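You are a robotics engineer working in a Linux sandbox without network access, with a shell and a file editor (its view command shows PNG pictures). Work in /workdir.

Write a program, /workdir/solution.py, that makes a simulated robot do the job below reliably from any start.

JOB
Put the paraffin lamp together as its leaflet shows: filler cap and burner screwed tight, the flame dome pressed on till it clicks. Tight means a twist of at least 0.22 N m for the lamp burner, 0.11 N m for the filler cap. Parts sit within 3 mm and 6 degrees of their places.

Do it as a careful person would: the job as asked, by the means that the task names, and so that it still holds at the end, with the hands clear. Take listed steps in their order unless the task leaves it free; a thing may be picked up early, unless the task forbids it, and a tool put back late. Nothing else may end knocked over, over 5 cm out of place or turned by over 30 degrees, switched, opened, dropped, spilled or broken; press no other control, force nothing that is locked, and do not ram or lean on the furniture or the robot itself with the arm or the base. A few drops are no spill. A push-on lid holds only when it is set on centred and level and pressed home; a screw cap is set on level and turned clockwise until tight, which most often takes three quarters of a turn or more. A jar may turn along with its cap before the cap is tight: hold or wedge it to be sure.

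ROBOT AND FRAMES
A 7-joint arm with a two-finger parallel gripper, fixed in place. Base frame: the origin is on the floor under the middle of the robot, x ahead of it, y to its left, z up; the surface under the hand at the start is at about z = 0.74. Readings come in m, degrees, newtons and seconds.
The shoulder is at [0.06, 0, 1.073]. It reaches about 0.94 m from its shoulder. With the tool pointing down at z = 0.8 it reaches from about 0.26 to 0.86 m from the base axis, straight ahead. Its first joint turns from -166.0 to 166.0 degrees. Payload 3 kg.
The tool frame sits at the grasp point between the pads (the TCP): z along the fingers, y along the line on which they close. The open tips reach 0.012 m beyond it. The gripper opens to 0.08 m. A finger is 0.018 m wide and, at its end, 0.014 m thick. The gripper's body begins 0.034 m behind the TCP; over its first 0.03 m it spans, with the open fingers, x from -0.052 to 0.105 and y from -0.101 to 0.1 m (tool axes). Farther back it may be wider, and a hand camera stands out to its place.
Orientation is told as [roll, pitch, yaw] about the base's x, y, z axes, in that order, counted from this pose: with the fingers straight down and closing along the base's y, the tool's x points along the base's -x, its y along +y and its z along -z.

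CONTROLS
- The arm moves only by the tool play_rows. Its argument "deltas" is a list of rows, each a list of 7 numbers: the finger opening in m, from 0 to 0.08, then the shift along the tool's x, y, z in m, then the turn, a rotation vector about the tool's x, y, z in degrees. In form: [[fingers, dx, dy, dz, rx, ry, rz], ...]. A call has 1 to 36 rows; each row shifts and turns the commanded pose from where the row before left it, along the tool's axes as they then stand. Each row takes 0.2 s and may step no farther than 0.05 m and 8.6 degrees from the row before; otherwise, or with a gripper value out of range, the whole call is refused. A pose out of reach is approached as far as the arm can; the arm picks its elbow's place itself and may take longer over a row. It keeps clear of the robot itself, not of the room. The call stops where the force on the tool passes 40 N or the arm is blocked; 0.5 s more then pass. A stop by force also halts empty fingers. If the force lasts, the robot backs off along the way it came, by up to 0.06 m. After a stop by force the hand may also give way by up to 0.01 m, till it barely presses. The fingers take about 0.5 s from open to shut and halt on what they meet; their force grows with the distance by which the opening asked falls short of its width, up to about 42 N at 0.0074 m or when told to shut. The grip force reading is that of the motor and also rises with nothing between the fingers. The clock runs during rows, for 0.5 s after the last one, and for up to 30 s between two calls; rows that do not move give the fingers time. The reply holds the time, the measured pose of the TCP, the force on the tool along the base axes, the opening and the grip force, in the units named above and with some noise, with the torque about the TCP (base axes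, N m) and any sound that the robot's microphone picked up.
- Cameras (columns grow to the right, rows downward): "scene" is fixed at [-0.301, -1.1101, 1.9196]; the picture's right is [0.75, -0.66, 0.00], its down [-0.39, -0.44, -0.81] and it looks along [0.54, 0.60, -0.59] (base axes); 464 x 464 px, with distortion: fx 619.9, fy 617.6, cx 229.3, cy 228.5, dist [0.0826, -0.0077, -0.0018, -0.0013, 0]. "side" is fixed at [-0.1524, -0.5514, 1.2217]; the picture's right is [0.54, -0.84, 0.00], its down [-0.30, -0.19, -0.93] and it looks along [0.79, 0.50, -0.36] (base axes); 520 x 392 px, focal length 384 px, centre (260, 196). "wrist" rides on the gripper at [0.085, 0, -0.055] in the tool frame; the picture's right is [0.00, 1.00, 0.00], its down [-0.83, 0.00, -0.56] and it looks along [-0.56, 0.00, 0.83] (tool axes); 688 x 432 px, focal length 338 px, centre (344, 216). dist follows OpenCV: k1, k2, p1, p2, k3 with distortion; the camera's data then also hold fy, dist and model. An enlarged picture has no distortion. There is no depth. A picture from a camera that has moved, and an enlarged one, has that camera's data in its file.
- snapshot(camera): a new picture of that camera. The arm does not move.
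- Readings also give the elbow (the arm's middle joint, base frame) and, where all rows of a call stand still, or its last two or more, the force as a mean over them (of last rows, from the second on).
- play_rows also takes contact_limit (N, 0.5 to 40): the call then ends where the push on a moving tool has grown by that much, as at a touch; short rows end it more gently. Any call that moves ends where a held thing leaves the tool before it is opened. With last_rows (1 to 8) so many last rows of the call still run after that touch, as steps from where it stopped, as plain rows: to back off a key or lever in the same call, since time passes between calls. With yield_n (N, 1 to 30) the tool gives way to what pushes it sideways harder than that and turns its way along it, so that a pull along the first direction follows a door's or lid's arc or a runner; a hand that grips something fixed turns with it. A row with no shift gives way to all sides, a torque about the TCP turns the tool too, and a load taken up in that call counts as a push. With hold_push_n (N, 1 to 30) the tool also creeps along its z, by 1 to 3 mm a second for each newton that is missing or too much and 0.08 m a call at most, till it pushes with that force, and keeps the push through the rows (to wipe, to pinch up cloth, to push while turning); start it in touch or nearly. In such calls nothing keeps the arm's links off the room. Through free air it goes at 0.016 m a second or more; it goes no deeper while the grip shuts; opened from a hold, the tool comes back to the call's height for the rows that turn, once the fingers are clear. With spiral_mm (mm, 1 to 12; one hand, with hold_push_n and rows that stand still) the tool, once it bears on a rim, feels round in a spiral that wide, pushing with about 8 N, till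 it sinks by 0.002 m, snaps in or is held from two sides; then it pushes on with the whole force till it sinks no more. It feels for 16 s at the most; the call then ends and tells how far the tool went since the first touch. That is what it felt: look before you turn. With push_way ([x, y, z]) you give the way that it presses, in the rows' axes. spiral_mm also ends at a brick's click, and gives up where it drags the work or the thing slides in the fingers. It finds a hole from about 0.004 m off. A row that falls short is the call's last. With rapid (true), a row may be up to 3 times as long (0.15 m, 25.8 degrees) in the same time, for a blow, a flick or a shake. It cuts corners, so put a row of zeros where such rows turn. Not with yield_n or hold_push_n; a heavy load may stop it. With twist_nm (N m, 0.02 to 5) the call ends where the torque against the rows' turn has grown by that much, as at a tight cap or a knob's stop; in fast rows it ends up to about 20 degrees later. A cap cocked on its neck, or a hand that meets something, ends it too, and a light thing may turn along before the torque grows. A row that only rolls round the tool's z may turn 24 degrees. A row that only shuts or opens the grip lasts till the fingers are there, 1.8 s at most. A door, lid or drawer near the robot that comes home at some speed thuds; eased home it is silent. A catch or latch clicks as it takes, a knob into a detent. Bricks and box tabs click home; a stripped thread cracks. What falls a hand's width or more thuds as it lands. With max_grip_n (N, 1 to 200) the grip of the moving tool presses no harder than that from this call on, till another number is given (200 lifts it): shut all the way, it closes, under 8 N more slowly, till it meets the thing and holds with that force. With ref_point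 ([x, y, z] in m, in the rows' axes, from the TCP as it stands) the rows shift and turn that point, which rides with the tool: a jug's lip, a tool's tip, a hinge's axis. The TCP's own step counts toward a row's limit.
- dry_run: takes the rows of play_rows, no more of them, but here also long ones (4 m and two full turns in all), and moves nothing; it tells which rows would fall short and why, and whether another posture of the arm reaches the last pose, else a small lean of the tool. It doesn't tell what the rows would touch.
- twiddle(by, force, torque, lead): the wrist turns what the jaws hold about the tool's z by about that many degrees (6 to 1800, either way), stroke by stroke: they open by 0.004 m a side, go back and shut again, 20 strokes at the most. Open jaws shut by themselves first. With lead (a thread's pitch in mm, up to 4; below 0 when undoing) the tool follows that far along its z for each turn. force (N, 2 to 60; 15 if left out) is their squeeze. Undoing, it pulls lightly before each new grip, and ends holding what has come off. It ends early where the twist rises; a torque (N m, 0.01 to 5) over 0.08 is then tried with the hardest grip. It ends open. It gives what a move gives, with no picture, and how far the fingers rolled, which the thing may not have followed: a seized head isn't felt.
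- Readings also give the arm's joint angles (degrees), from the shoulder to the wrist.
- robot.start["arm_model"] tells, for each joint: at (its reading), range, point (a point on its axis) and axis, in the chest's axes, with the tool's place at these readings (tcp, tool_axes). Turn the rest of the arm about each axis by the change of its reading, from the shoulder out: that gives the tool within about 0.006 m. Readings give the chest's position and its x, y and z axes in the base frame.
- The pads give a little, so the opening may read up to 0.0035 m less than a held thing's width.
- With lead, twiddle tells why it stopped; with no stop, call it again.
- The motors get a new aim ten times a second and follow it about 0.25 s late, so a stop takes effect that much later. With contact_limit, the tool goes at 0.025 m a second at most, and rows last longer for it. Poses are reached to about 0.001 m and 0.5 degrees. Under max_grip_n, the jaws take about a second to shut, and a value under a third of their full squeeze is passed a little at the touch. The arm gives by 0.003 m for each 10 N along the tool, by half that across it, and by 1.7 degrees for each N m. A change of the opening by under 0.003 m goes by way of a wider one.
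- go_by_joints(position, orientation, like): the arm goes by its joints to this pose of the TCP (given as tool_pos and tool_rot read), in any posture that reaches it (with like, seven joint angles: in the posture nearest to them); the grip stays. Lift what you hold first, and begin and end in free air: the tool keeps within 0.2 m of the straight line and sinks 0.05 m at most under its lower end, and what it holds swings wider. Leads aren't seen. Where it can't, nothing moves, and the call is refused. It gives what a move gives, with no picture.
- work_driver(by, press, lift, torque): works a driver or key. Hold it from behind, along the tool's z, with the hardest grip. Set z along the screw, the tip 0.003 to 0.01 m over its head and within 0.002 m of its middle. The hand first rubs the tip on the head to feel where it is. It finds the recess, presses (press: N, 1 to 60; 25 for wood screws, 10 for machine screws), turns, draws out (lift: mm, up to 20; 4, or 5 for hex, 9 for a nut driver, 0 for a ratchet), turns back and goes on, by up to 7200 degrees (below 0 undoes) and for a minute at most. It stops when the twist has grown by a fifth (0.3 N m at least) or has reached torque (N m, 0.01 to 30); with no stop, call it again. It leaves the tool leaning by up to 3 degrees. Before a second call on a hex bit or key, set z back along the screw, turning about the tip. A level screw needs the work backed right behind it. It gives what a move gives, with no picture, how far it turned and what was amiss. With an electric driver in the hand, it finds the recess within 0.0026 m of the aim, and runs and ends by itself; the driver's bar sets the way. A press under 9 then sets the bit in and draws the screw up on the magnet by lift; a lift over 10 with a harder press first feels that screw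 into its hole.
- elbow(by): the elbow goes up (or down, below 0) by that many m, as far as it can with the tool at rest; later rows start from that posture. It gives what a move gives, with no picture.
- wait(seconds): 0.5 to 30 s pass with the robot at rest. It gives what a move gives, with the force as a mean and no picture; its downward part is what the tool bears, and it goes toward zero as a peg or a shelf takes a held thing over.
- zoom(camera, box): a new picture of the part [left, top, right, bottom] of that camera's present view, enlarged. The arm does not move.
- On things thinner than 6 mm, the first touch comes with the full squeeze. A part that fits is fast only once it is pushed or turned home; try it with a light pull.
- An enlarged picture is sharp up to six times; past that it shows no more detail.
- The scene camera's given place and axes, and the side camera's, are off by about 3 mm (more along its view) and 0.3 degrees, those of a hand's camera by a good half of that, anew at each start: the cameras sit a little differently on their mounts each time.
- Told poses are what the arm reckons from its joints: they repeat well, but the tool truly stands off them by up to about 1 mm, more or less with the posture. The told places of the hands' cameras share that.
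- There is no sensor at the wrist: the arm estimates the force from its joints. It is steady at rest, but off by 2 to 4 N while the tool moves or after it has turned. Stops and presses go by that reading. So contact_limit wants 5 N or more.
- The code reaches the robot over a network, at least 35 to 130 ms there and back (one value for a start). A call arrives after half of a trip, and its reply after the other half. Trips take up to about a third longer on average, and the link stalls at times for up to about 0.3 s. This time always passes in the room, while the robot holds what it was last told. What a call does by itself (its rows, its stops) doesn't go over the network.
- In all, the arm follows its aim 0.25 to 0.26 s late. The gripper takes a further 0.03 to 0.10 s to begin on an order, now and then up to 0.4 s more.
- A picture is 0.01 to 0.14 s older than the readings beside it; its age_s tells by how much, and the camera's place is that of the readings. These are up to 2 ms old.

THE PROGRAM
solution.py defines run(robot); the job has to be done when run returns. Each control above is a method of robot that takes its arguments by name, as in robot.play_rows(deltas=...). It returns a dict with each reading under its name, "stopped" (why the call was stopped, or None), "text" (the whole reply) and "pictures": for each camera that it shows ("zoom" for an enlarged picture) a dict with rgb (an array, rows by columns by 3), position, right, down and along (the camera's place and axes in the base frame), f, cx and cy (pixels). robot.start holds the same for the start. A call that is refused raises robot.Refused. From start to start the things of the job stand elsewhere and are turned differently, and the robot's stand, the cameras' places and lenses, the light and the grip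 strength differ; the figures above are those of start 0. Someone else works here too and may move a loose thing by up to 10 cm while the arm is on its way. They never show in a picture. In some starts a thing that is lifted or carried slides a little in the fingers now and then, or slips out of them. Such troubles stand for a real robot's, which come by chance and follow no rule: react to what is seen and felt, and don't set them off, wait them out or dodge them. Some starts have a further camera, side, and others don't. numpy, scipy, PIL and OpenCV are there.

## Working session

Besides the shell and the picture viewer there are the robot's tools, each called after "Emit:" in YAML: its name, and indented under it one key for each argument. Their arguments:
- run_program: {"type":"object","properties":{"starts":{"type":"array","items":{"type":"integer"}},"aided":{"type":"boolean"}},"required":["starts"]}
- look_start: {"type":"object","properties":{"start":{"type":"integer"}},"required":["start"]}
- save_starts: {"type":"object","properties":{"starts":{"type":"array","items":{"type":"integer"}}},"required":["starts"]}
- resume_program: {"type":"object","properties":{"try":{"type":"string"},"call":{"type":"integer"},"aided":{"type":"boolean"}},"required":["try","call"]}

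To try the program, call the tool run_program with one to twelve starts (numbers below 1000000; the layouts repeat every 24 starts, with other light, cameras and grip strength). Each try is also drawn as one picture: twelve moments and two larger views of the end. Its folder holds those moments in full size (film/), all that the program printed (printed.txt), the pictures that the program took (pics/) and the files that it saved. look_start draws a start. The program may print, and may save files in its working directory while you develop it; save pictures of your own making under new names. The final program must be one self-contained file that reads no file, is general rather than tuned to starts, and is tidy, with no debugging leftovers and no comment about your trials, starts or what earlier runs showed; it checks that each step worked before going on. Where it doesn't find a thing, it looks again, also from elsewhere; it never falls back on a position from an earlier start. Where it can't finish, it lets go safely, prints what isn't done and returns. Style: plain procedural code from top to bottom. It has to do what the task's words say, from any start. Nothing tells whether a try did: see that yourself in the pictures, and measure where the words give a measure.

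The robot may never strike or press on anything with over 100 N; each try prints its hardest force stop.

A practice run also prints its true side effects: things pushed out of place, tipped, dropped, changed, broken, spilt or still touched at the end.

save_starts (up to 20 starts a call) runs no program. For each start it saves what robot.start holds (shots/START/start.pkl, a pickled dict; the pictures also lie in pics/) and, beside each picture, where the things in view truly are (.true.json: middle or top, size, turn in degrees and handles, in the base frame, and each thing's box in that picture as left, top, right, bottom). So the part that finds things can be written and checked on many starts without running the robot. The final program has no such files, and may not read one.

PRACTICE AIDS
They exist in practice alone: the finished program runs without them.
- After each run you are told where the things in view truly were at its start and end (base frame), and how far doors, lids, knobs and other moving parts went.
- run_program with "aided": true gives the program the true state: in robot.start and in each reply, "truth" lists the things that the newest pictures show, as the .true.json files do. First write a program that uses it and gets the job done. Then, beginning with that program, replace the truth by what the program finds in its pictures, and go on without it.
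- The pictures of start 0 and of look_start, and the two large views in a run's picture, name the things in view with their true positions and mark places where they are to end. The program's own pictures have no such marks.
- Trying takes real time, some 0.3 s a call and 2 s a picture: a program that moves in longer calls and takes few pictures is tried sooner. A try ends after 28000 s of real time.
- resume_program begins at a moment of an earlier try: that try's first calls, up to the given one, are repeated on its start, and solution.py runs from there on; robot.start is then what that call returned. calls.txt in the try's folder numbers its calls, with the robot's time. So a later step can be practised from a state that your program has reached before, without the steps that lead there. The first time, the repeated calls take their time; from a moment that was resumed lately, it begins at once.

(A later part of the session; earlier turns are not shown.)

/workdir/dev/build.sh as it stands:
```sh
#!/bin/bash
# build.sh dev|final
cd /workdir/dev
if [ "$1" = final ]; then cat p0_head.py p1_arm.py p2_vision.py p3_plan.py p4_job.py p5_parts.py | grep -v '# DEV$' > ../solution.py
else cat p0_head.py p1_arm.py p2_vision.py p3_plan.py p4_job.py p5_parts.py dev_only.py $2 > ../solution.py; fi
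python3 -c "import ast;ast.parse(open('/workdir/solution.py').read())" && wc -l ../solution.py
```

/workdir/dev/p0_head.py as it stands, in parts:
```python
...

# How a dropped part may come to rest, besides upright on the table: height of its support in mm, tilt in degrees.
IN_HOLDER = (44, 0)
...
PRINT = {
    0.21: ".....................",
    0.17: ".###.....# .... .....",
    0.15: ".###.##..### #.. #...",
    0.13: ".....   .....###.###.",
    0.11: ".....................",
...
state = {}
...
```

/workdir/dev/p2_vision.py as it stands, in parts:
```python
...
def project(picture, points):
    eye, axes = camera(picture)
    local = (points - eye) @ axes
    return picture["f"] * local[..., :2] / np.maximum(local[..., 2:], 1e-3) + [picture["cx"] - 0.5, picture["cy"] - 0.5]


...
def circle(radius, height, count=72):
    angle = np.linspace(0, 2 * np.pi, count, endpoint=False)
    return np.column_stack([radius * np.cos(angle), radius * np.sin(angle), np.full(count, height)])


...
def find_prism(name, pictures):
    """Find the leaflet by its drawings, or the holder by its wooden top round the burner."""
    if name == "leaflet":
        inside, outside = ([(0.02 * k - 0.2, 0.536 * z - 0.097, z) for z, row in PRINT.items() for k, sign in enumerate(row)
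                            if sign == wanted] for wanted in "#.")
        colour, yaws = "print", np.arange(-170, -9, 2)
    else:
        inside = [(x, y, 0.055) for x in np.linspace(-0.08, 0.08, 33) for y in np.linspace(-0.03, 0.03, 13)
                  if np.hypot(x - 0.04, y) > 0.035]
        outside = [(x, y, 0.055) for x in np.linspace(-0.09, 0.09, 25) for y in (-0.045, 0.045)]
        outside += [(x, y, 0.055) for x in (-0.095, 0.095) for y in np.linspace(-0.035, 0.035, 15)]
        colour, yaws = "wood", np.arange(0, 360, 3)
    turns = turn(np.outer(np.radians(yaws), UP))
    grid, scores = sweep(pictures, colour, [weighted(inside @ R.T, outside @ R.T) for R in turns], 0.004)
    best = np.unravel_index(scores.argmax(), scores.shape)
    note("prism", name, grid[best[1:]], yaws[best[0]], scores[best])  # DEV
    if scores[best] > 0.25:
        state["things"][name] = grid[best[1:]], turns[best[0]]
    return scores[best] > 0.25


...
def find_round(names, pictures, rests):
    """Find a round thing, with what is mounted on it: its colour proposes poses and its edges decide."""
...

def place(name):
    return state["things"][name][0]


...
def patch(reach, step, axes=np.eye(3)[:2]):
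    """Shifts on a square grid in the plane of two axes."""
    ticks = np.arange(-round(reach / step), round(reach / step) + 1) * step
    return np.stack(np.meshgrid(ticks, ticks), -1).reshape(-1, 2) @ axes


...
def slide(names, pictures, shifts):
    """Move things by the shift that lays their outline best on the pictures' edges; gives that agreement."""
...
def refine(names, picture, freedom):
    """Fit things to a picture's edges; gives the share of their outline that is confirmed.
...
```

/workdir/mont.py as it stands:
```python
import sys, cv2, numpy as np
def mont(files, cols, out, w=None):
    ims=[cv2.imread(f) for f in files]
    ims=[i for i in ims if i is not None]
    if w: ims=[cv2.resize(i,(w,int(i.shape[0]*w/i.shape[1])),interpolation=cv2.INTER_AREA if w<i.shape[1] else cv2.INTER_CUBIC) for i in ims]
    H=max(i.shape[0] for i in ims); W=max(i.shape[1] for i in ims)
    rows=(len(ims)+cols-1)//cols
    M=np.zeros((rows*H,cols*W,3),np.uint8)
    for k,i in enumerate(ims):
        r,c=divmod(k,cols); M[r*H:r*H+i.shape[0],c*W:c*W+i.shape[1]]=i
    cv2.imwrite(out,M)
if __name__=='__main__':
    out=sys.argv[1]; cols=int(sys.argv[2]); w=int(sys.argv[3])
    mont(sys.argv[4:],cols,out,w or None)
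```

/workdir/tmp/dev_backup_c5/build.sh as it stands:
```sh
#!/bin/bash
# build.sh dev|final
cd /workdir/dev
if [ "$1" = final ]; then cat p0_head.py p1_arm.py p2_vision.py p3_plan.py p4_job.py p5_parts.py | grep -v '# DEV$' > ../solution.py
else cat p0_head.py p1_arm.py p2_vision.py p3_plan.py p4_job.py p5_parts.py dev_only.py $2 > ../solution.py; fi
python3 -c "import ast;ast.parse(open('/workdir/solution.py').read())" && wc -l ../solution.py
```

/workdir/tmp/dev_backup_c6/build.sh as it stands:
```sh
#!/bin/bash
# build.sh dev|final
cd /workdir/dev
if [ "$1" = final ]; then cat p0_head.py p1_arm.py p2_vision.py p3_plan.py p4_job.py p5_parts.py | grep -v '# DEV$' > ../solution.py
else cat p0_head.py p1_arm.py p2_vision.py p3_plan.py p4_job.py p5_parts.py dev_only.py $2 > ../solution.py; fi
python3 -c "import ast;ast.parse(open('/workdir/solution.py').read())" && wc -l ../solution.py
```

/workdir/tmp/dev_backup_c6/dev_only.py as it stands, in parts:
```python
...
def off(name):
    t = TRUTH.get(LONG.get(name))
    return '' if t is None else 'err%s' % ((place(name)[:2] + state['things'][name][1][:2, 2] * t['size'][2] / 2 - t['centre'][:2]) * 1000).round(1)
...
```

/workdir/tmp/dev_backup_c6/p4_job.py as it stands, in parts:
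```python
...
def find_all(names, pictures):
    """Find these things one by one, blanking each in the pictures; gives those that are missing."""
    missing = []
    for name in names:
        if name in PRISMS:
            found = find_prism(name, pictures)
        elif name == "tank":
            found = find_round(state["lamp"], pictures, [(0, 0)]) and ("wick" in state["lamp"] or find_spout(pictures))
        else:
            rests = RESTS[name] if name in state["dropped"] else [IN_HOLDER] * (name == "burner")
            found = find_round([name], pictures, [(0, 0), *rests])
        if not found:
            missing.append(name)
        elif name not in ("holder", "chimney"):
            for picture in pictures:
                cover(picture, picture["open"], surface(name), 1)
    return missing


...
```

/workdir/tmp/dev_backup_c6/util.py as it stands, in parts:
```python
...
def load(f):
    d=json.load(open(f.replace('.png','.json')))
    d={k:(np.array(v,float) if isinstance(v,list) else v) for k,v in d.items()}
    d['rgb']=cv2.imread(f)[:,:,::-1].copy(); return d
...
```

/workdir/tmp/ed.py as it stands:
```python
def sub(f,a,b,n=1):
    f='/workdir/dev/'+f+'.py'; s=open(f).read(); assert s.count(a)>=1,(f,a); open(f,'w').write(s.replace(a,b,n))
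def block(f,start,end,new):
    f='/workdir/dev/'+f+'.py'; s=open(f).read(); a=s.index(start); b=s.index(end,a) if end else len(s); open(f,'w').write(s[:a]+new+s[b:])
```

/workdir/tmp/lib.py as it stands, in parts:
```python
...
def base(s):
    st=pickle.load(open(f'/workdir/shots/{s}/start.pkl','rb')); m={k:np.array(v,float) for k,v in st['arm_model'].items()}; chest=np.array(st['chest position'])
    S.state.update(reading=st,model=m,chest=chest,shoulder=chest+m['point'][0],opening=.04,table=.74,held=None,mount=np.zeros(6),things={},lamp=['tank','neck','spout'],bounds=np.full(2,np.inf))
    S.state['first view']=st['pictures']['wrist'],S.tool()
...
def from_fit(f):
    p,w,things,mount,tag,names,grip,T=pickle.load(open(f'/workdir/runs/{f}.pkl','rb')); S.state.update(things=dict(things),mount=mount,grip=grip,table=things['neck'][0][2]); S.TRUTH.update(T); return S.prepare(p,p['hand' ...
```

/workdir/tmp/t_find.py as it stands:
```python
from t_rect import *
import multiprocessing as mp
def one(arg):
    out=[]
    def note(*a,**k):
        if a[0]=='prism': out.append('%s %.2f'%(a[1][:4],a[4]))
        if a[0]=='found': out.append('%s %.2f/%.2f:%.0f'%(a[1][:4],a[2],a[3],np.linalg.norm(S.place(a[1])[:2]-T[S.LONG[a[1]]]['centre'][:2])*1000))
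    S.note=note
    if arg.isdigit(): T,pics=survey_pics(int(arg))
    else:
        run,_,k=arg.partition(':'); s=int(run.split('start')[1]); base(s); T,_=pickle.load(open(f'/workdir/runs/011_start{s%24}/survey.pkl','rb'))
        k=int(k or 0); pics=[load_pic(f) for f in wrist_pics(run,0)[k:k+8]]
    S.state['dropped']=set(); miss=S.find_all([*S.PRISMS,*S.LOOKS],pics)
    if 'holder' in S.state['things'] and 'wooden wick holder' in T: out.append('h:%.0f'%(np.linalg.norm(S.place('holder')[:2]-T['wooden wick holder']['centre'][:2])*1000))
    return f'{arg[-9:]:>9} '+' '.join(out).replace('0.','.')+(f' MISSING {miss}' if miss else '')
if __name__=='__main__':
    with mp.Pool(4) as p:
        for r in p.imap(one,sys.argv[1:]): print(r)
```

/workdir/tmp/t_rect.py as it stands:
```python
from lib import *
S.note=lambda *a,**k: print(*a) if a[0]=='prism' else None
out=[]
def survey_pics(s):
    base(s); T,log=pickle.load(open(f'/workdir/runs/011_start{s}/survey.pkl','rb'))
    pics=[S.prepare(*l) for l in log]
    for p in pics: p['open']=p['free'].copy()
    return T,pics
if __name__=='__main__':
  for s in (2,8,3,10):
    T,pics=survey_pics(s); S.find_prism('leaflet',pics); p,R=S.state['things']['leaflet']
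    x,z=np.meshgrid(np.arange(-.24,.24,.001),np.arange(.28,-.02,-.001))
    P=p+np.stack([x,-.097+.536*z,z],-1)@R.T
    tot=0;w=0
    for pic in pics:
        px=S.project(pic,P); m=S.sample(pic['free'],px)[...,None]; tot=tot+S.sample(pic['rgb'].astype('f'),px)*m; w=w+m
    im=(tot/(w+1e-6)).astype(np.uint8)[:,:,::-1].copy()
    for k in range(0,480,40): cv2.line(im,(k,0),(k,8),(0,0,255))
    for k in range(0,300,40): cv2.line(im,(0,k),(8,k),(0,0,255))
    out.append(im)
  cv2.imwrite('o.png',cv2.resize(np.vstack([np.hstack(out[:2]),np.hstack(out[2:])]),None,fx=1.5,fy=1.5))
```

View /workdir/tmp/o.png

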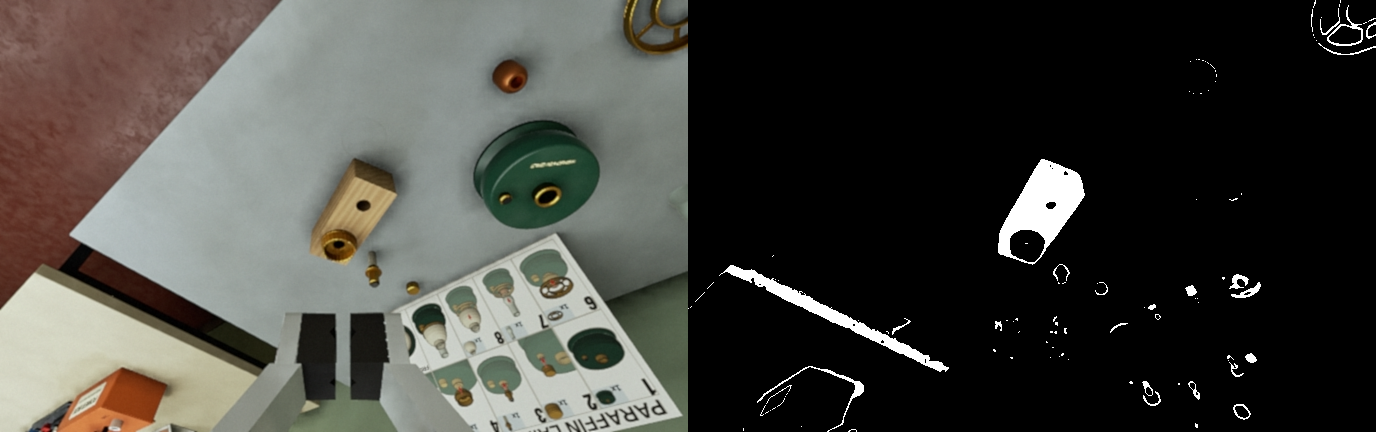

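```bash
cd /workdir; python3 -c "
import json
j=json.load(open('shots/10/pics/000_scene.true.json'))
for k,v in j.items():
    for t in v if isinstance(v,list) else [v]:
        if 'holder' in str(t)+k or 'burner' in str(t)+k: print(k,t)
"; grep -h "found burner" runs/039_start10/log.txt
```

```text
things {'name': 'lamp burner', 'centre': [0.574, -0.44, 0.799], 'size': [0.059, 0.059, 0.031], 'yaw': -66.0, 'tilt': 0, 'foot_top_z': [0.784, 0.815], 'box': [224, 357, 254, 391]}
things {'name': 'wooden wick holder', 'centre': [0.557, -0.404, 0.768], 'size': [0.17, 0.07, 0.055], 'yaw': -66.0, 'tilt': 0, 'foot_top_z': [0.74, 0.795], 'box': [183, 324, 268, 417]}
20 t25 found burner 0.656 0.621 err[ 0.  -1.5] 8 [0 0 1]
```

```bash
cd /workdir/tmp; python3 - <<'E'
from ed import *
sub('p2_vision','''        outside += [(x, y, 0.055) for x in (-0.095, 0.095) for y in np.linspace(-0.035, 0.035, 15)]
''','''        outside += [(x, y, 0.055) for x in (-0.095, 0.095) for y in np.linspace(-0.035, 0.035, 15)]
        outside += list(circle(0.012, 0.055, 30) + [0.04, 0, 0])
''')
sub('p2_vision','''def place(name):''','''def find_pale(name, pictures):
    """Find a standing thing by its edges alone, as strong light can wash its colour out."""
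    before, fits = state["things"], []
    for x in np.arange(0.25, 1.05, 0.06):
        for y in np.arange(-0.6, 0.6, 0.06):
            state["things"] = before | {name: (np.array([x, y, state["table"]]), np.eye(3))}
            fits.append((slide([name], pictures, patch(0.03, 0.003)), state["things"]))
    state["things"] = max(fits, key=lambda fit: fit[0])[1]
    edges = slide([name], pictures, patch(0.012, 0.001))
    note("found", name, edges, sorted(fit[0] for fit in fits)[-5], off(name), "pale")  # DEV
    if edges < 0.28:
        state["things"] = before
    return edges >= 0.28


def place(name):''')
sub('p4_job','''            found = find_round([name], pictures, [(0, 0), *rests])
''','''            found = find_round([name], pictures, [(0, 0), *rests]) or name in ("shade", "chimney") and find_pale(name, pictures)
''')
E
cd ..; dev/build.sh dev; cd tmp; time python3 t_find.py 0 1 2 3 4 5 6 7 8 9 10 11  | awk '{print $1,$4,$5,$NF}' | tr '\n' ';'; time python3 t_find.py 041_start26 041_start26:8 041_start26:16
```

```text
1531 ../solution.py
0 hold .68 h:1;1 hold .66 h:3;2 hold .67 h:3;3 hold .68 h:4;4 hold .70 h:2;5 hold .70 h:4;6 hold .68 h:3;7 hold .68 h:5;8 hold .74 h:3;9 hold .69 h:2;10 hold .63 h:1;11 hold .66 h:4;1_start26 leaf .76 hold .56 tank .71/.36:1 shad .08/.01:860 shad .70/.38:3 ring .79/.63:1 burn .72/.44:4 dome .68/.24:4 wick .50/.66:2 cap .65/.66:2 chim .32/.27:3 chim .34/.20:3 h:3
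start26:8 leaf .66 hold .50 tank .73/.37:2 shad .65/.02:4 ring .78/.60:1 burn .70/.43:3 dome .59/.37:3 wick .56/.62:2 cap .62/.49:2 chim .41/.26:3 h:3
tart26:16 leaf .80 hold .50 tank .75/.36:1 shad .66/.01:5 ring .79/.64:2 burn .69/.44:4 dome .67/.37:3 wick .54/.65:2 cap .68/.66:2 chim .33/.18:3 chim .34/.19:3 h:1
real	1m7.440s
user	2m10.084s
sys	0m1.466s

real	0m30.602s
user	0m51.575s
sys	0m0.720s
```

```bash
cd /workdir/tmp; python3 - <<'E'
from ed import *
sub('p2_vision','''    if edges < 0.28:
        state["things"] = before
    return edges >= 0.28
''','''    if edges < PALE[name]:
        state["things"] = before
    return edges >= PALE[name]
''')
sub('p4_job','name in ("shade", "chimney") and find_pale','name in PALE and find_pale')
sub('p0_head','''# How a dropped part may come''','''# The parts whose colour strong light can wash out, and how well their edges alone must then agree.
PALE = {"shade": 0.5, "chimney": 0.28}

# How a dropped part may come''')
E
cd ..; dev/build.sh dev
```

```text
1534 ../solution.py
```

Emit:
run_program:
  starts: [26,107,34,80,368,223]
  aided: true

```text
start 26: the program ran to its end; ended at 715 s after 462 calls; force stops 0; side effects: none; picture: runs/051_start26/film.png
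truly, at the start (base frame, m): lamp tank middle [0.665, -0.044, 0.78], turned 171.0 degrees; wick tube middle [0.639, -0.205, 0.78], turned -66.0 degrees; shade ring middle [0.583, 0.127, 0.746], turned 177.0 degrees; lamp chimney middle [0.459, -0.056, 0.807], turned -110.0 degrees; lamp shade middle [0.707, 0.416, 0.782], turned -122.0 degrees; filler cap middle [0.656, -0.279, 0.749], turned -97.0 degrees; lamp burner middle [0.532, -0.329, 0.799], turned -86.0 degrees; flame dome middle [0.313, -0.269, 0.757], turned 51.0 degrees; wooden wick holder middle [0.529, -0.289, 0.768], turned -86.0 degrees
truly, at the end (base frame, m): lamp tank middle [0.664, -0.043, 0.78], turned 169.0 degrees; wick tube middle [0.664, -0.043, 0.809], turned -48.0 degrees; shade ring middle [0.664, -0.043, 0.833], turned 157.0 degrees; lamp chimney middle [0.459, -0.056, 0.807], turned -110.0 degrees; lamp shade middle [0.707, 0.416, 0.782], turned -122.0 degrees; filler cap middle [0.61, -0.032, 0.816], turned -79.0 degrees; lamp burner middle [0.664, -0.043, 0.826], turned -75.0 degrees; flame dome middle [0.664, -0.043, 0.844], turned 91.0 degrees
chimney: the chimney is not where it was seen
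chimney: the chimney is not where it was seen
chimney: the chimney is not where it was seen
chimney: the chimney is not where it was seen
chimney: the chimney is not where it was seen
chimney: the chimney is not where it was seen
Not done: chimney, shade

start 107: the program ran to its end; ended at 755 s after 522 calls; force stops 0; side effects: none; picture: runs/051_start107/film.png
truly, at the start (base frame, m): lamp tank middle [0.778, -0.009, 0.78], turned 10.0 degrees; wick tube middle [0.685, -0.163, 0.78], turned -53.0 degrees; shade ring middle [0.541, -0.058, 0.746], turned 2.0 degrees; lamp chimney middle [0.732, 0.189, 0.807], turned -70.0 degrees; lamp shade middle [0.779, 0.322, 0.782], turned 138.0 degrees; filler cap middle [0.763, -0.153, 0.749], turned -160.0 degrees; lamp burner middle [0.626, -0.4, 0.799], turned -118.0 degrees; flame dome middle [0.889, -0.196, 0.757], turned -41.0 degrees
truly, at the end (base frame, m): lamp tank middle [0.777, -0.01, 0.78], turned 8.0 degrees; wick tube middle [0.777, -0.01, 0.809], turned -45.0 degrees; shade ring middle [0.776, -0.009, 0.833], turned 2.0 degrees; lamp chimney middle [0.776, -0.009, 0.894], turned -90.0 degrees; lamp shade middle [0.776, -0.01, 0.871], turned 128.0 degrees; filler cap middle [0.831, -0.001, 0.816], turned 159.0 degrees; lamp burner middle [0.777, -0.01, 0.826], turned -102.0 degrees; flame dome middle [0.777, -0.01, 0.844], turned -31.0 degrees
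The lamp is put together.

start 34: the program ran to its end; ended at 621 s after 397 calls; force stops 0; side effects: none; picture: runs/051_start34/film.png
truly, at the start (base frame, m): lamp tank middle [0.677, -0.148, 0.78], turned -123.0 degrees; wick tube middle [0.674, -0.445, 0.78], turned 63.0 degrees; shade ring middle [0.571, 0.074, 0.746], turned -73.0 degrees; lamp chimney middle [0.9, 0.034, 0.807], turned -64.0 degrees; lamp shade middle [0.62, 0.291, 0.782], turned -42.0 degrees; filler cap middle [0.806, -0.438, 0.749], turned -2.0 degrees; lamp burner middle [0.574, -0.44, 0.799], turned -66.0 degrees; flame dome middle [0.523, -0.112, 0.757], turned 172.0 degrees; wooden wick holder middle [0.557, -0.404, 0.768], turned -66.0 degrees
truly, at the end (base frame, m): lamp tank middle [0.677, -0.148, 0.78], turned -124.0 degrees; wick tube middle [0.676, -0.149, 0.809], turned 81.0 degrees; shade ring middle [0.677, -0.149, 0.833], turned -93.0 degrees; lamp chimney middle [0.677, -0.149, 0.894], turned -87.0 degrees; lamp shade middle [0.678, -0.149, 0.871], turned -77.0 degrees; filler cap middle [0.646, -0.194, 0.816], turned 8.0 degrees; lamp burner middle [0.677, -0.148, 0.826], turned -53.0 degrees; flame dome middle [0.677, -0.148, 0.844], turned 170.0 degrees
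The lamp is put together.

start 80: the program ran to its end; ended at 603 s after 421 calls; force stops 0; side effects: none; picture: runs/051_start80/film.png
truly, at the start (base frame, m): lamp tank middle [0.572, -0.002, 0.78], turned -9.0 degrees; wick tube middle [0.501, -0.399, 0.78], turned 6.0 degrees; shade ring middle [0.794, 0.076, 0.746], turned -92.0 degrees; lamp chimney middle [0.629, 0.167, 0.807], turned 17.0 degrees; lamp shade middle [0.693, 0.383, 0.782], turned -109.0 degrees; filler cap middle [0.721, -0.048, 0.749], turned 76.0 degrees; lamp burner middle [0.436, -0.234, 0.799], turned -96.0 degrees; flame dome middle [0.521, 0.136, 0.757], turned -138.0 degrees
truly, at the end (base frame, m): lamp tank middle [0.572, -0.001, 0.78], turned -10.0 degrees; wick tube middle [0.572, 0.0, 0.809], turned 44.0 degrees; shade ring middle [0.573, 0.0, 0.833], turned -102.0 degrees; lamp chimney middle [0.573, 0.0, 0.894], turned -3.0 degrees; lamp shade middle [0.573, 0.001, 0.871], turned -139.0 degrees; filler cap middle [0.626, -0.01, 0.816], turned 74.0 degrees; lamp burner middle [0.572, -0.001, 0.826], turned -88.0 degrees; flame dome middle [0.572, -0.001, 0.844], turned -168.0 degrees
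The lamp is put together.

start 368: the program ran to its end; ended at 668 s after 454 calls; force stops 0; side effects: none; picture: runs/051_start368/film.png
truly, at the start (base frame, m): lamp tank middle [0.572, -0.002, 0.78], turned -9.0 degrees; wick tube middle [0.501, -0.399, 0.78], turned 6.0 degrees; shade ring middle [0.794, 0.076, 0.746], turned -92.0 degrees; lamp chimney middle [0.629, 0.167, 0.807], turned 17.0 degrees; lamp shade middle [0.693, 0.383, 0.782], turned -109.0 degrees; filler cap middle [0.721, -0.048, 0.749], turned 76.0 degrees; lamp burner middle [0.436, -0.234, 0.799], turned -96.0 degrees; flame dome middle [0.521, 0.136, 0.757], turned -138.0 degrees; wooden wick holder middle [0.44, -0.194, 0.768], turned -96.0 degrees
truly, at the end (base frame, m): lamp tank middle [0.572, -0.002, 0.78], turned -12.0 degrees; wick tube middle [0.572, -0.002, 0.809], turned 43.0 degrees; shade ring middle [0.573, -0.002, 0.833], turned -102.0 degrees; lamp chimney middle [0.573, -0.002, 0.894], turned -2.0 degrees; lamp shade middle [0.573, -0.002, 0.871], turned -139.0 degrees; filler cap middle [0.626, -0.013, 0.816], turned 73.0 degrees; lamp burner middle [0.572, -0.002, 0.826], turned -84.0 degrees; flame dome middle [0.572, -0.002, 0.844], turned -168.0 degrees
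Not done: dome (it has come loose)

start 223: the program ran to its end; ended at 600 s after 425 calls; force stops 0; side effects: none; picture: runs/051_start223/film.png
truly, at the start (base frame, m): lamp tank middle [0.531, -0.101, 0.78], turned -78.0 degrees; wick tube middle [0.492, -0.52, 0.78], turned -150.0 degrees; shade ring middle [0.738, -0.134, 0.746], turned 20.0 degrees; lamp chimney middle [0.781, 0.054, 0.807], turned 13.0 degrees; lamp shade middle [0.65, 0.122, 0.782], turned 136.0 degrees; filler cap middle [0.406, -0.275, 0.749], turned -35.0 degrees; lamp burner middle [0.69, -0.417, 0.799], turned -107.0 degrees; flame dome middle [0.837, -0.354, 0.757], turned 143.0 degrees
truly, at the end (base frame, m): lamp tank middle [0.53, -0.099, 0.78], turned -79.0 degrees; wick tube middle [0.53, -0.099, 0.809], turned -111.0 degrees; shade ring middle [0.531, -0.099, 0.833], turned 20.0 degrees; lamp chimney middle [0.53, -0.099, 0.894], turned -7.0 degrees; lamp shade middle [0.531, -0.098, 0.871], turned 116.0 degrees; filler cap middle [0.541, -0.153, 0.816], turned -4.0 degrees; lamp burner middle [0.53, -0.099, 0.826], turned -104.0 degrees; flame dome middle [0.53, -0.099, 0.844], turned 93.0 degrees
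cap: the cap is not where it was seen
The lamp is put together.
```

```bash
cd /workdir; grep -n -E "HEARD|offset|pressed|set |placed|nudge|lower" runs/051_start368/log.txt | sed -n '8,60p' | cut -c1-170; grep "measure (chimney" runs/051_start26/log.txt
```

```text
63:149 t252 lower [-0.097 0.678 -0.287] (-0.3 -0.2 3.1)
64:149 t252 set wick [-0.121 0.892 -0.286] err[-0.6  0.4]
66:152 t255 placed wick [1.3 0.1 0] (55 -9)
70:163 t267 lower [0.611 0.182 0.168] (-0.3 -0.3 -0.2)
76:183 t286 lower [0.103 0.074 0.413] (0.2 0.2 -0.1)
77:184 t288 lower [0.303 -0.226 0.313] (0.8 0 -0.3)
78:184 t288 set burner [0.291 -0.215 0.313] err[ 1.2 -0.2]
80:187 t291 placed burner [-0.065 -0.432 0] (302 -9)
84:196 t302 lower [0.126 -0.352 -0.732] (-1.3 -0.6 -1.1)
93:236 t396 offset [0.013 0.596 -0] [0.656 0.811] fit20
97:242 t405 lower [-0.181 -0.282 -0.232] (-0.7 0.5 -1.2)
102:262 t430 lower [0.159 -0.163 -0.432] (1.9 0.1 -0.2)
104:267 t433 nudge 28 0.596 [0.013 0.596 0]
106:270 t436 nudge 26.8 0.869 [0.115 0.866 0]
108:273 t438 nudge 25 0.145 [0.101 0.143 0]
112:283 t449 lower [-0.1 -0.225 0.213] (0.6 -1 1.8)
117:300 t481 offset [-0.089 -0.112 -0] [0.684 0.81] fit28
121:315 t500 lower [0.466 -0.126 -0.752] (-0.4 1.1 -0.1)
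127:332 t517 lower [-0.002 -0.214 -0.862] (-0.4 -0.1 0.5)
128:333 t520 HEARD snap play_rows
129:333 t520 lower [-0.002 -0.914 -0.562] (1.9 -0.1 -0.8)
130:333 t520 set dome [0.154 -0.873 -0.559] err[ 0.9 -0.8]
132:336 t523 placed dome [0.027 -0.538 0] (204 -12)
136:344 t533 lower [0.256 0.391 0.568] (-1.8 1.3 1.6)
142:359 t551 lower [-0.178 -0.649 -0.178] (0.7 -1.2 0.6)
143:365 t558 lower [-0.078 -0.449 -0.078] (-1.5 -2 -0.1)
144:365 t558 set ring [-0.135 -0.444 -0.081] err[ 0.6 -1.3]
146:368 t561 placed ring [0.461 -0.658 0] (270 -12)
150:374 t570 lower [0.14 -0.325 0.568] (-1.8 -2.2 -0.4)
156:395 t589 lower [-0.288 0.42 -0.594] (-1.1 -2 -2.1)
157:401 t595 lower [0.3 -0.4 14.9] (0.3 0 1.7)
160:403 t601 HEARD pop play_rows
162:405 t603 lower [0.1 -0.2 0.106] (0.2 1 0.6)
164:406 t603 set chimney [1.4 0.6 -0.2] err[0.7 0.3]
166:409 t606 placed chimney [0.261 -0.777 0] (10 -12)
170:423 t623 lower [0.287 0.309 0.188] (0.6 1 -0.3)
176:443 t653 lower [-2.5 1.4 -0.9] (-0.9 -0.7 -0.9)
177:448 t658 lower [0.531 -0.521 -0.362] (-1 -0.2 1.9)
178:448 t658 set shade [0.643 -0.615 -0.358] err[0.6 0.4]
180:451 t662 placed shade [0.97 -0.468 0] (233 -12)
320 t479 measure (chimney) 0.118 0.11 [4.2 -0.8 0] err[3.2 0.2] fit31
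347 t519 measure (chimney) 0.135 0.184 [-0.03 -0.051 0] err[-0.   0.4] fit32
375 t564 measure (chimney) 0.107 0.154 [0.182 0.751 0] err[-0.3  0.8] fit33
403 t613 measure (chimney) 0.22 0.298 [0.307 0.771 0] err[-0.2  0.8] fit34
431 t659 measure (chimney) 0.157 0.203 [0.923 0.581 0] err[-0.1  0.6] fit35
459 t708 measure (chimney) 0.157 0.206 [0.706 0.641 0] err[-0.3  0.6] fit36
```

```bash
cd /workdir; sed -n '150,166p' runs/051_start368/log.txt | cut -c1-200; sed -n '398,408p' runs/051_start368/calls.txt | cut -c1-260; python3 mont.py tmp/o.png 3 460 runs/051_start26/fit3{1,4}.jpg $(ls runs/051_start368/fit*.jpg | sed -n '40,43p')
```

```text
374 t570 lower [0.14 -0.325 0.568] (-1.8 -2.2 -0.4)
379 t574 grip chimney 0.0364 23.4
380 t574 inhand chimney 0.827 1 [-0.421 -0.527 -0.406] [0.109 -0.113 0.001] fit40
381 t576 travel 0.00226 [0.047 0.019] (0 24 8)
388 t582 inhand chimney 0.806 1 [-0.002 0.542 -0.706] [-0.025 -0.102 0] fit41
389 t582 measure (burner ring) 0.725 0.612 [0.124 0.323 0] err[1.  0.2] fit42
395 t589 lower [-0.288 0.42 -0.594] (-1.1 -2 -2.1)
401 t595 lower [0.3 -0.4 14.9] (0.3 0 1.7)
402 t595 inhand chimney 0.802 1 [-0.458 0.112 -0.006] [0.365 -0.127 0.006] fit43
403 t601 STOP play_rows stopped in row 5: it sank and bears again, or is held from two sides; the commanded pose is now the measured o
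403 t601 HEARD pop play_rows
403 t601 spiral stopped in row 5: it sank and bears again, or is held from two sides; the commanded pose is now the measured one [1.4 -1.3 0.1]
405 t603 lower [0.1 -0.2 0.106] (0.2 1 0.6)
406 t603 inhand chimney 0.724 1 [-1.8 0.1 -0.5] [0.453 -0.021 0.009] fit44
406 t603 set chimney [1.4 0.6 -0.2] err[0.7 0.3]
409 t606 measure (chimney) 0.711 0.803 [0.261 -0.777 0] err[ 0.1 -0.3] fit45
409 t606 placed chimney [0.261 -0.777 0] (10 -12)
398 591.7 s play_rows
399 592.5 s play_rows
400 594.0 s play_rows
401 595.2 s play_rows
402 595.2 s zoom
403 600.8 s play_rows
404 601.6 s play_rows
405 602.8 s play_rows
406 602.8 s zoom
407 604.0 s play_rows
408 605.8 s play_rows
```

View /workdir/tmp/o.png

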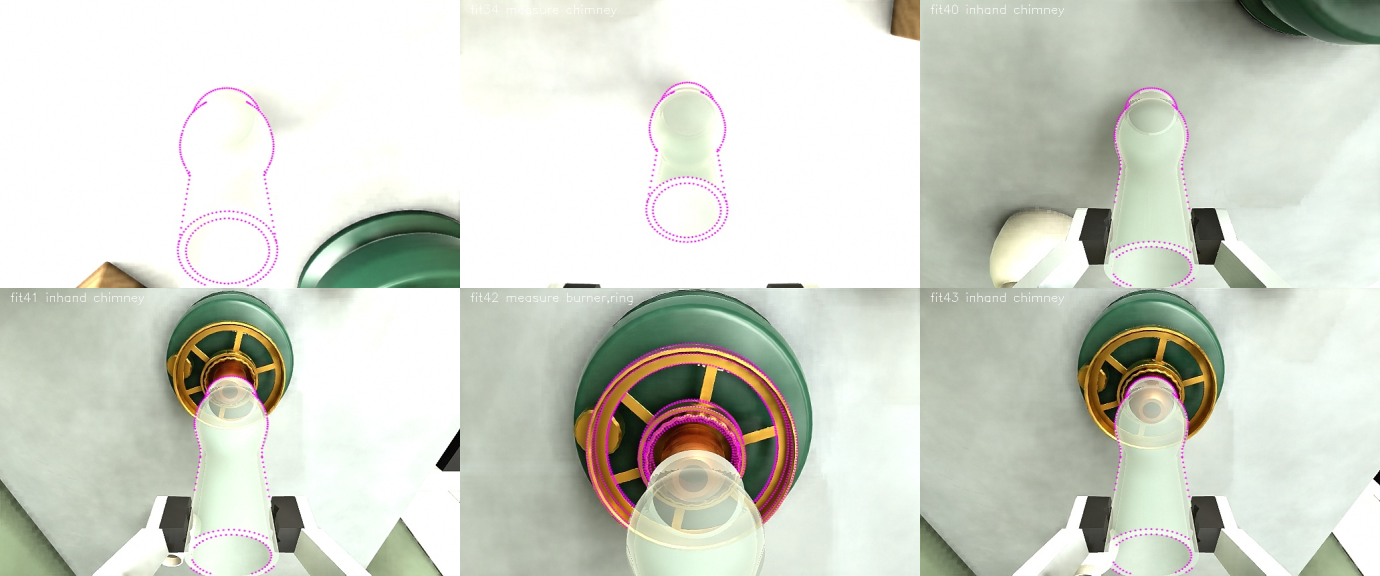

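```bash
cd /workdir; grep -B4 -A4 " spiral " runs/0{31,37,39,51}_*/log.txt | grep -E "lower|spiral|set " | sed 's/stopped in row.*one//; s/runs.//; s/.log.txt//' | cut -c1-120; echo; for p in cap wick burner dome ring chimney shade; do echo $p; grep -h "placed $p" runs/0{37,39,51}_*/log.txt | sed 's/.*\[\(.*\) 0\].*/\1/' | awk '{printf "%.1f,%.1f ",$1,$2}'; echo; done; grep -h -B2 "set chimney" runs/0{37,39,51}_*/log.txt | grep lower | awk '{$1="";$2="";$3="";printf "%s;",$0}'
```

```text
031_start3-348 t550 lower [-0.1 0 7.9] (0.3 0.5 -0.4)
031_start3:349 t554 spiral  [-0.3 0 2.9]
031_start3-482 t728 lower [0.2 -0.1 11.4] (-0.2 0 0.7)
031_start3:483 t738 spiral  [0.2 -1.3 3.6]
051_start368-401 t595 lower [0.3 -0.4 14.9] (0.3 0 1.7)
051_start368:403 t601 spiral  [1.4 -1.3 0.1]
051_start368-405 t603 lower [0.1 -0.2 0.106] (0.2 1 0.6)
051_start368-406 t603 set chimney [1.4 0.6 -0.2] err[0.7 0.3]

cap
0.2,-0.0 -0.1,-0.1 0.4,-0.2 0.4,-0.6 -0.4,0.3 0.1,-0.7 0.2,0.2 -0.1,0.3 0.1,0.1 -0.5,0.6 0.1,0.6 0.1,-0.2 -0.6,0.3 0.6,-0.3 -0.4,-0.1 0.1,-0.7 0.1,-0.1 
wick
0.3,-1.4 1.3,-1.5 0.9,-1.3 0.3,0.2 -0.3,-0.2 0.9,-0.3 0.9,-0.8 0.7,-0.2 1.5,0.0 1.3,-0.2 0.4,-0.9 0.7,-0.6 0.5,-0.7 0.8,0.1 0.6,-1.5 1.3,0.1 1.3,-1.0 
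burner
-0.1,-0.0 -0.1,-0.4 -0.3,0.4 0.2,0.6 -0.3,-0.1 0.3,0.3 0.1,0.2 0.4,0.0 0.0,-0.0 0.1,0.2 -0.4,-0.5 0.2,0.1 -0.4,0.5 0.4,0.5 -0.1,0.1 -0.1,-0.4 -0.0,0.1 
dome
-0.7,0.4 -0.3,-0.3 -0.2,0.4 0.2,0.6 -1.0,-0.1 0.7,0.1 -0.2,0.3 0.7,-0.2 -0.5,0.2 -0.1,0.2 -1.0,0.3 0.3,0.2 -0.3,0.5 0.1,0.8 -0.7,0.0 0.0,-0.5 -0.3,0.0 
ring
-0.5,-0.1 -0.5,-0.4 -0.7,-0.0 0.9,-0.3 -0.2,-0.1 -0.3,-0.3 0.1,0.1 0.3,0.3 -0.2,-0.5 0.0,-0.2 0.1,0.4 0.4,0.3 0.0,-0.3 -0.0,-0.0 -0.3,0.0 0.5,-0.7 0.7,-0.8 
chimney
-1.2,-0.3 -1.2,-1.3 -0.2,0.6 0.3,0.6 -0.9,0.2 -0.8,-0.2 -1.2,0.6 0.6,-0.3 0.4,0.1 0.5,-0.2 -0.8,-0.1 0.1,-0.1 -0.2,0.3 -1.0,-0.0 0.3,-0.8 0.3,-0.4 
shade
0.7,-0.3 -0.4,0.5 -0.6,0.5 -0.2,-0.3 0.5,-0.2 1.3,-0.4 1.1,-0.4 -0.1,0.9 1.2,-0.9 0.1,0.3 0.6,0.5 -0.2,-1.0 0.1,0.6 0.5,-0.1 1.0,-0.5 0.2,-0.1 
   [0.492 -0.665 -0.605] (-0.3 -0.5 -0.4);   [-0.108 0.035 -0.505] (-0.4 0.6 2);   [0.139 0.199 0.239] (1.1 -0.1 -0.3);   [-0.161 -0.001 0.439] (0.8 -0.9 -0.2);   [0.383 -0.075 -0.613] (-0.3 0 -1);   [0.083 0.125 -0.313] (0.1 -0.5 0.8);   [-0.237 -0.329 -0.435] (1.7 -0.2 -0.4);   [0.063 -0.029 -0.335] (-0.1 -0.1 1.9);   [-1.06 0.652 -0.682] (0 0.1 -0.3);   [-0.057 -0.548 0.318] (-0.7 -0.2 0.4);   [0.095 -0.535 -0.204] (0.2 -0.8 0.4);   [0.195 -0.235 0.196] (-0.6 2.3 1.2);   [-0.029 0.647 0.335] (0.4 1 -0.8);   [-0.529 0.147 -0.165] (1.5 -1.2 1.8);   [-0.013 -0.523 0.566] (-0.1 -0.7 -2.7);   [1.09 -0.723 -0.334] (-1.8 0.7 0.5);   [-0.926 -0.316 0.193] (-0.9 1.8 1.2);   [0.174 -0.016 -0.107] (0.2 0.8 3.3);   [0.786 0.53 0.115] (0.1 -0.5 -1.8);   [0.286 -0.07 -0.385] (-0.9 -0.9 2.8);   [0.131 -0.02 0.795] (0.4 1.8 -1.2);   [0.631 -0.22 -0.205] (-1.3 -1.5 1.2);   [-0.216 0.43 -0.191] (0.9 -0.2 1.4);   [0.684 0.03 -0.391] (-0.5 -0.3 -0.1);   [-0.498 -1.17 0.129] (1.8 1.3 0.6);   [0.302 -0.265 -0.571] (-1.3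 0.5 0.1);   [0.12 -0.188 -0.254] (0.9 0.6 1.2);   [0.22 -0.388 0.146] (-0.1 -1.2 0.3);   [0.1 -0.2 0.106] (0.2 1 0.6);   [0.22 -0.46 0.373] (0 0.9 -1.9);   [0.32 -0.66 -0.127] (0.3 -0.8 1.2);
```

```bash
cd /workdir/tmp; cat > t_368.py <<'E'
from lib import *
base(368); S.state['first view']=S.state['first view']
ims=[]
for f in (42,43,44,45):
    pic=from_fit(f'051_start368/fit{f}'); n0=S.place('neck').copy()
    out=f'{f} chim-neck {(S.place("chimney")-n0)*1000} '
    for n in ('burner','ring','dome'):
        keep=dict(S.state['things']); S.slide([n],[pic],S.patch(.003,.00025)); s=S.refine([n],pic,S.LEVEL); out+=f'{n} {(S.place(n)-n0)[:2]*1000} {s:.2f} '; S.state['things']=keep
    print(out, pic['hand'][1][:,0].round(2))
    c=S.project(pic,n0+.1*S.UP); r=int(.04*pic['f']/np.linalg.norm(n0+.1*S.UP-pic['position'])); im=cv2.getRectSubPix(pic['rgb'][:,:,::-1].copy(),(2*r,2*r),tuple(map(float,c))); ims.append(cv2.resize(im,(350,350),interpolation=cv2.INTER_CUBIC))
cv2.imwrite('o.png',np.hstack(ims))
E
python3 t_368.py
```

```text
42 chim-neck [ -1.08  -0.42 141.91] burner [ 0.07 -0.63] 0.58 ring [ 0.63 -0.3 ] 0.62 dome [-0.23 -0.54] 0.61  [-0.   -1.    0.01]
43 chim-neck [ -0.24   1.18 101.92] burner [-0.4  -1.73] 0.60 ring [ 0.36 -0.77] 0.73 dome [-0.47  0.96] 0.00  [-0. -1.  0.]
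44 chim-neck [ 1.35  0.62 87.21] burner [ 0.28 -0.36] 0.59 ring [ 0.31 -0.53] 0.70 dome [-2.97 -3.54] 0.00  [ 0.01 -1.    0.01]
45 chim-neck [ 0.26 -0.78 87.  ] burner [-0.31  2.34] 0.57 ring [ 0.5  -0.57] 0.69 dome [-2.97 -3.54] 0.00  [ 0.01 -1.    0.01]
```

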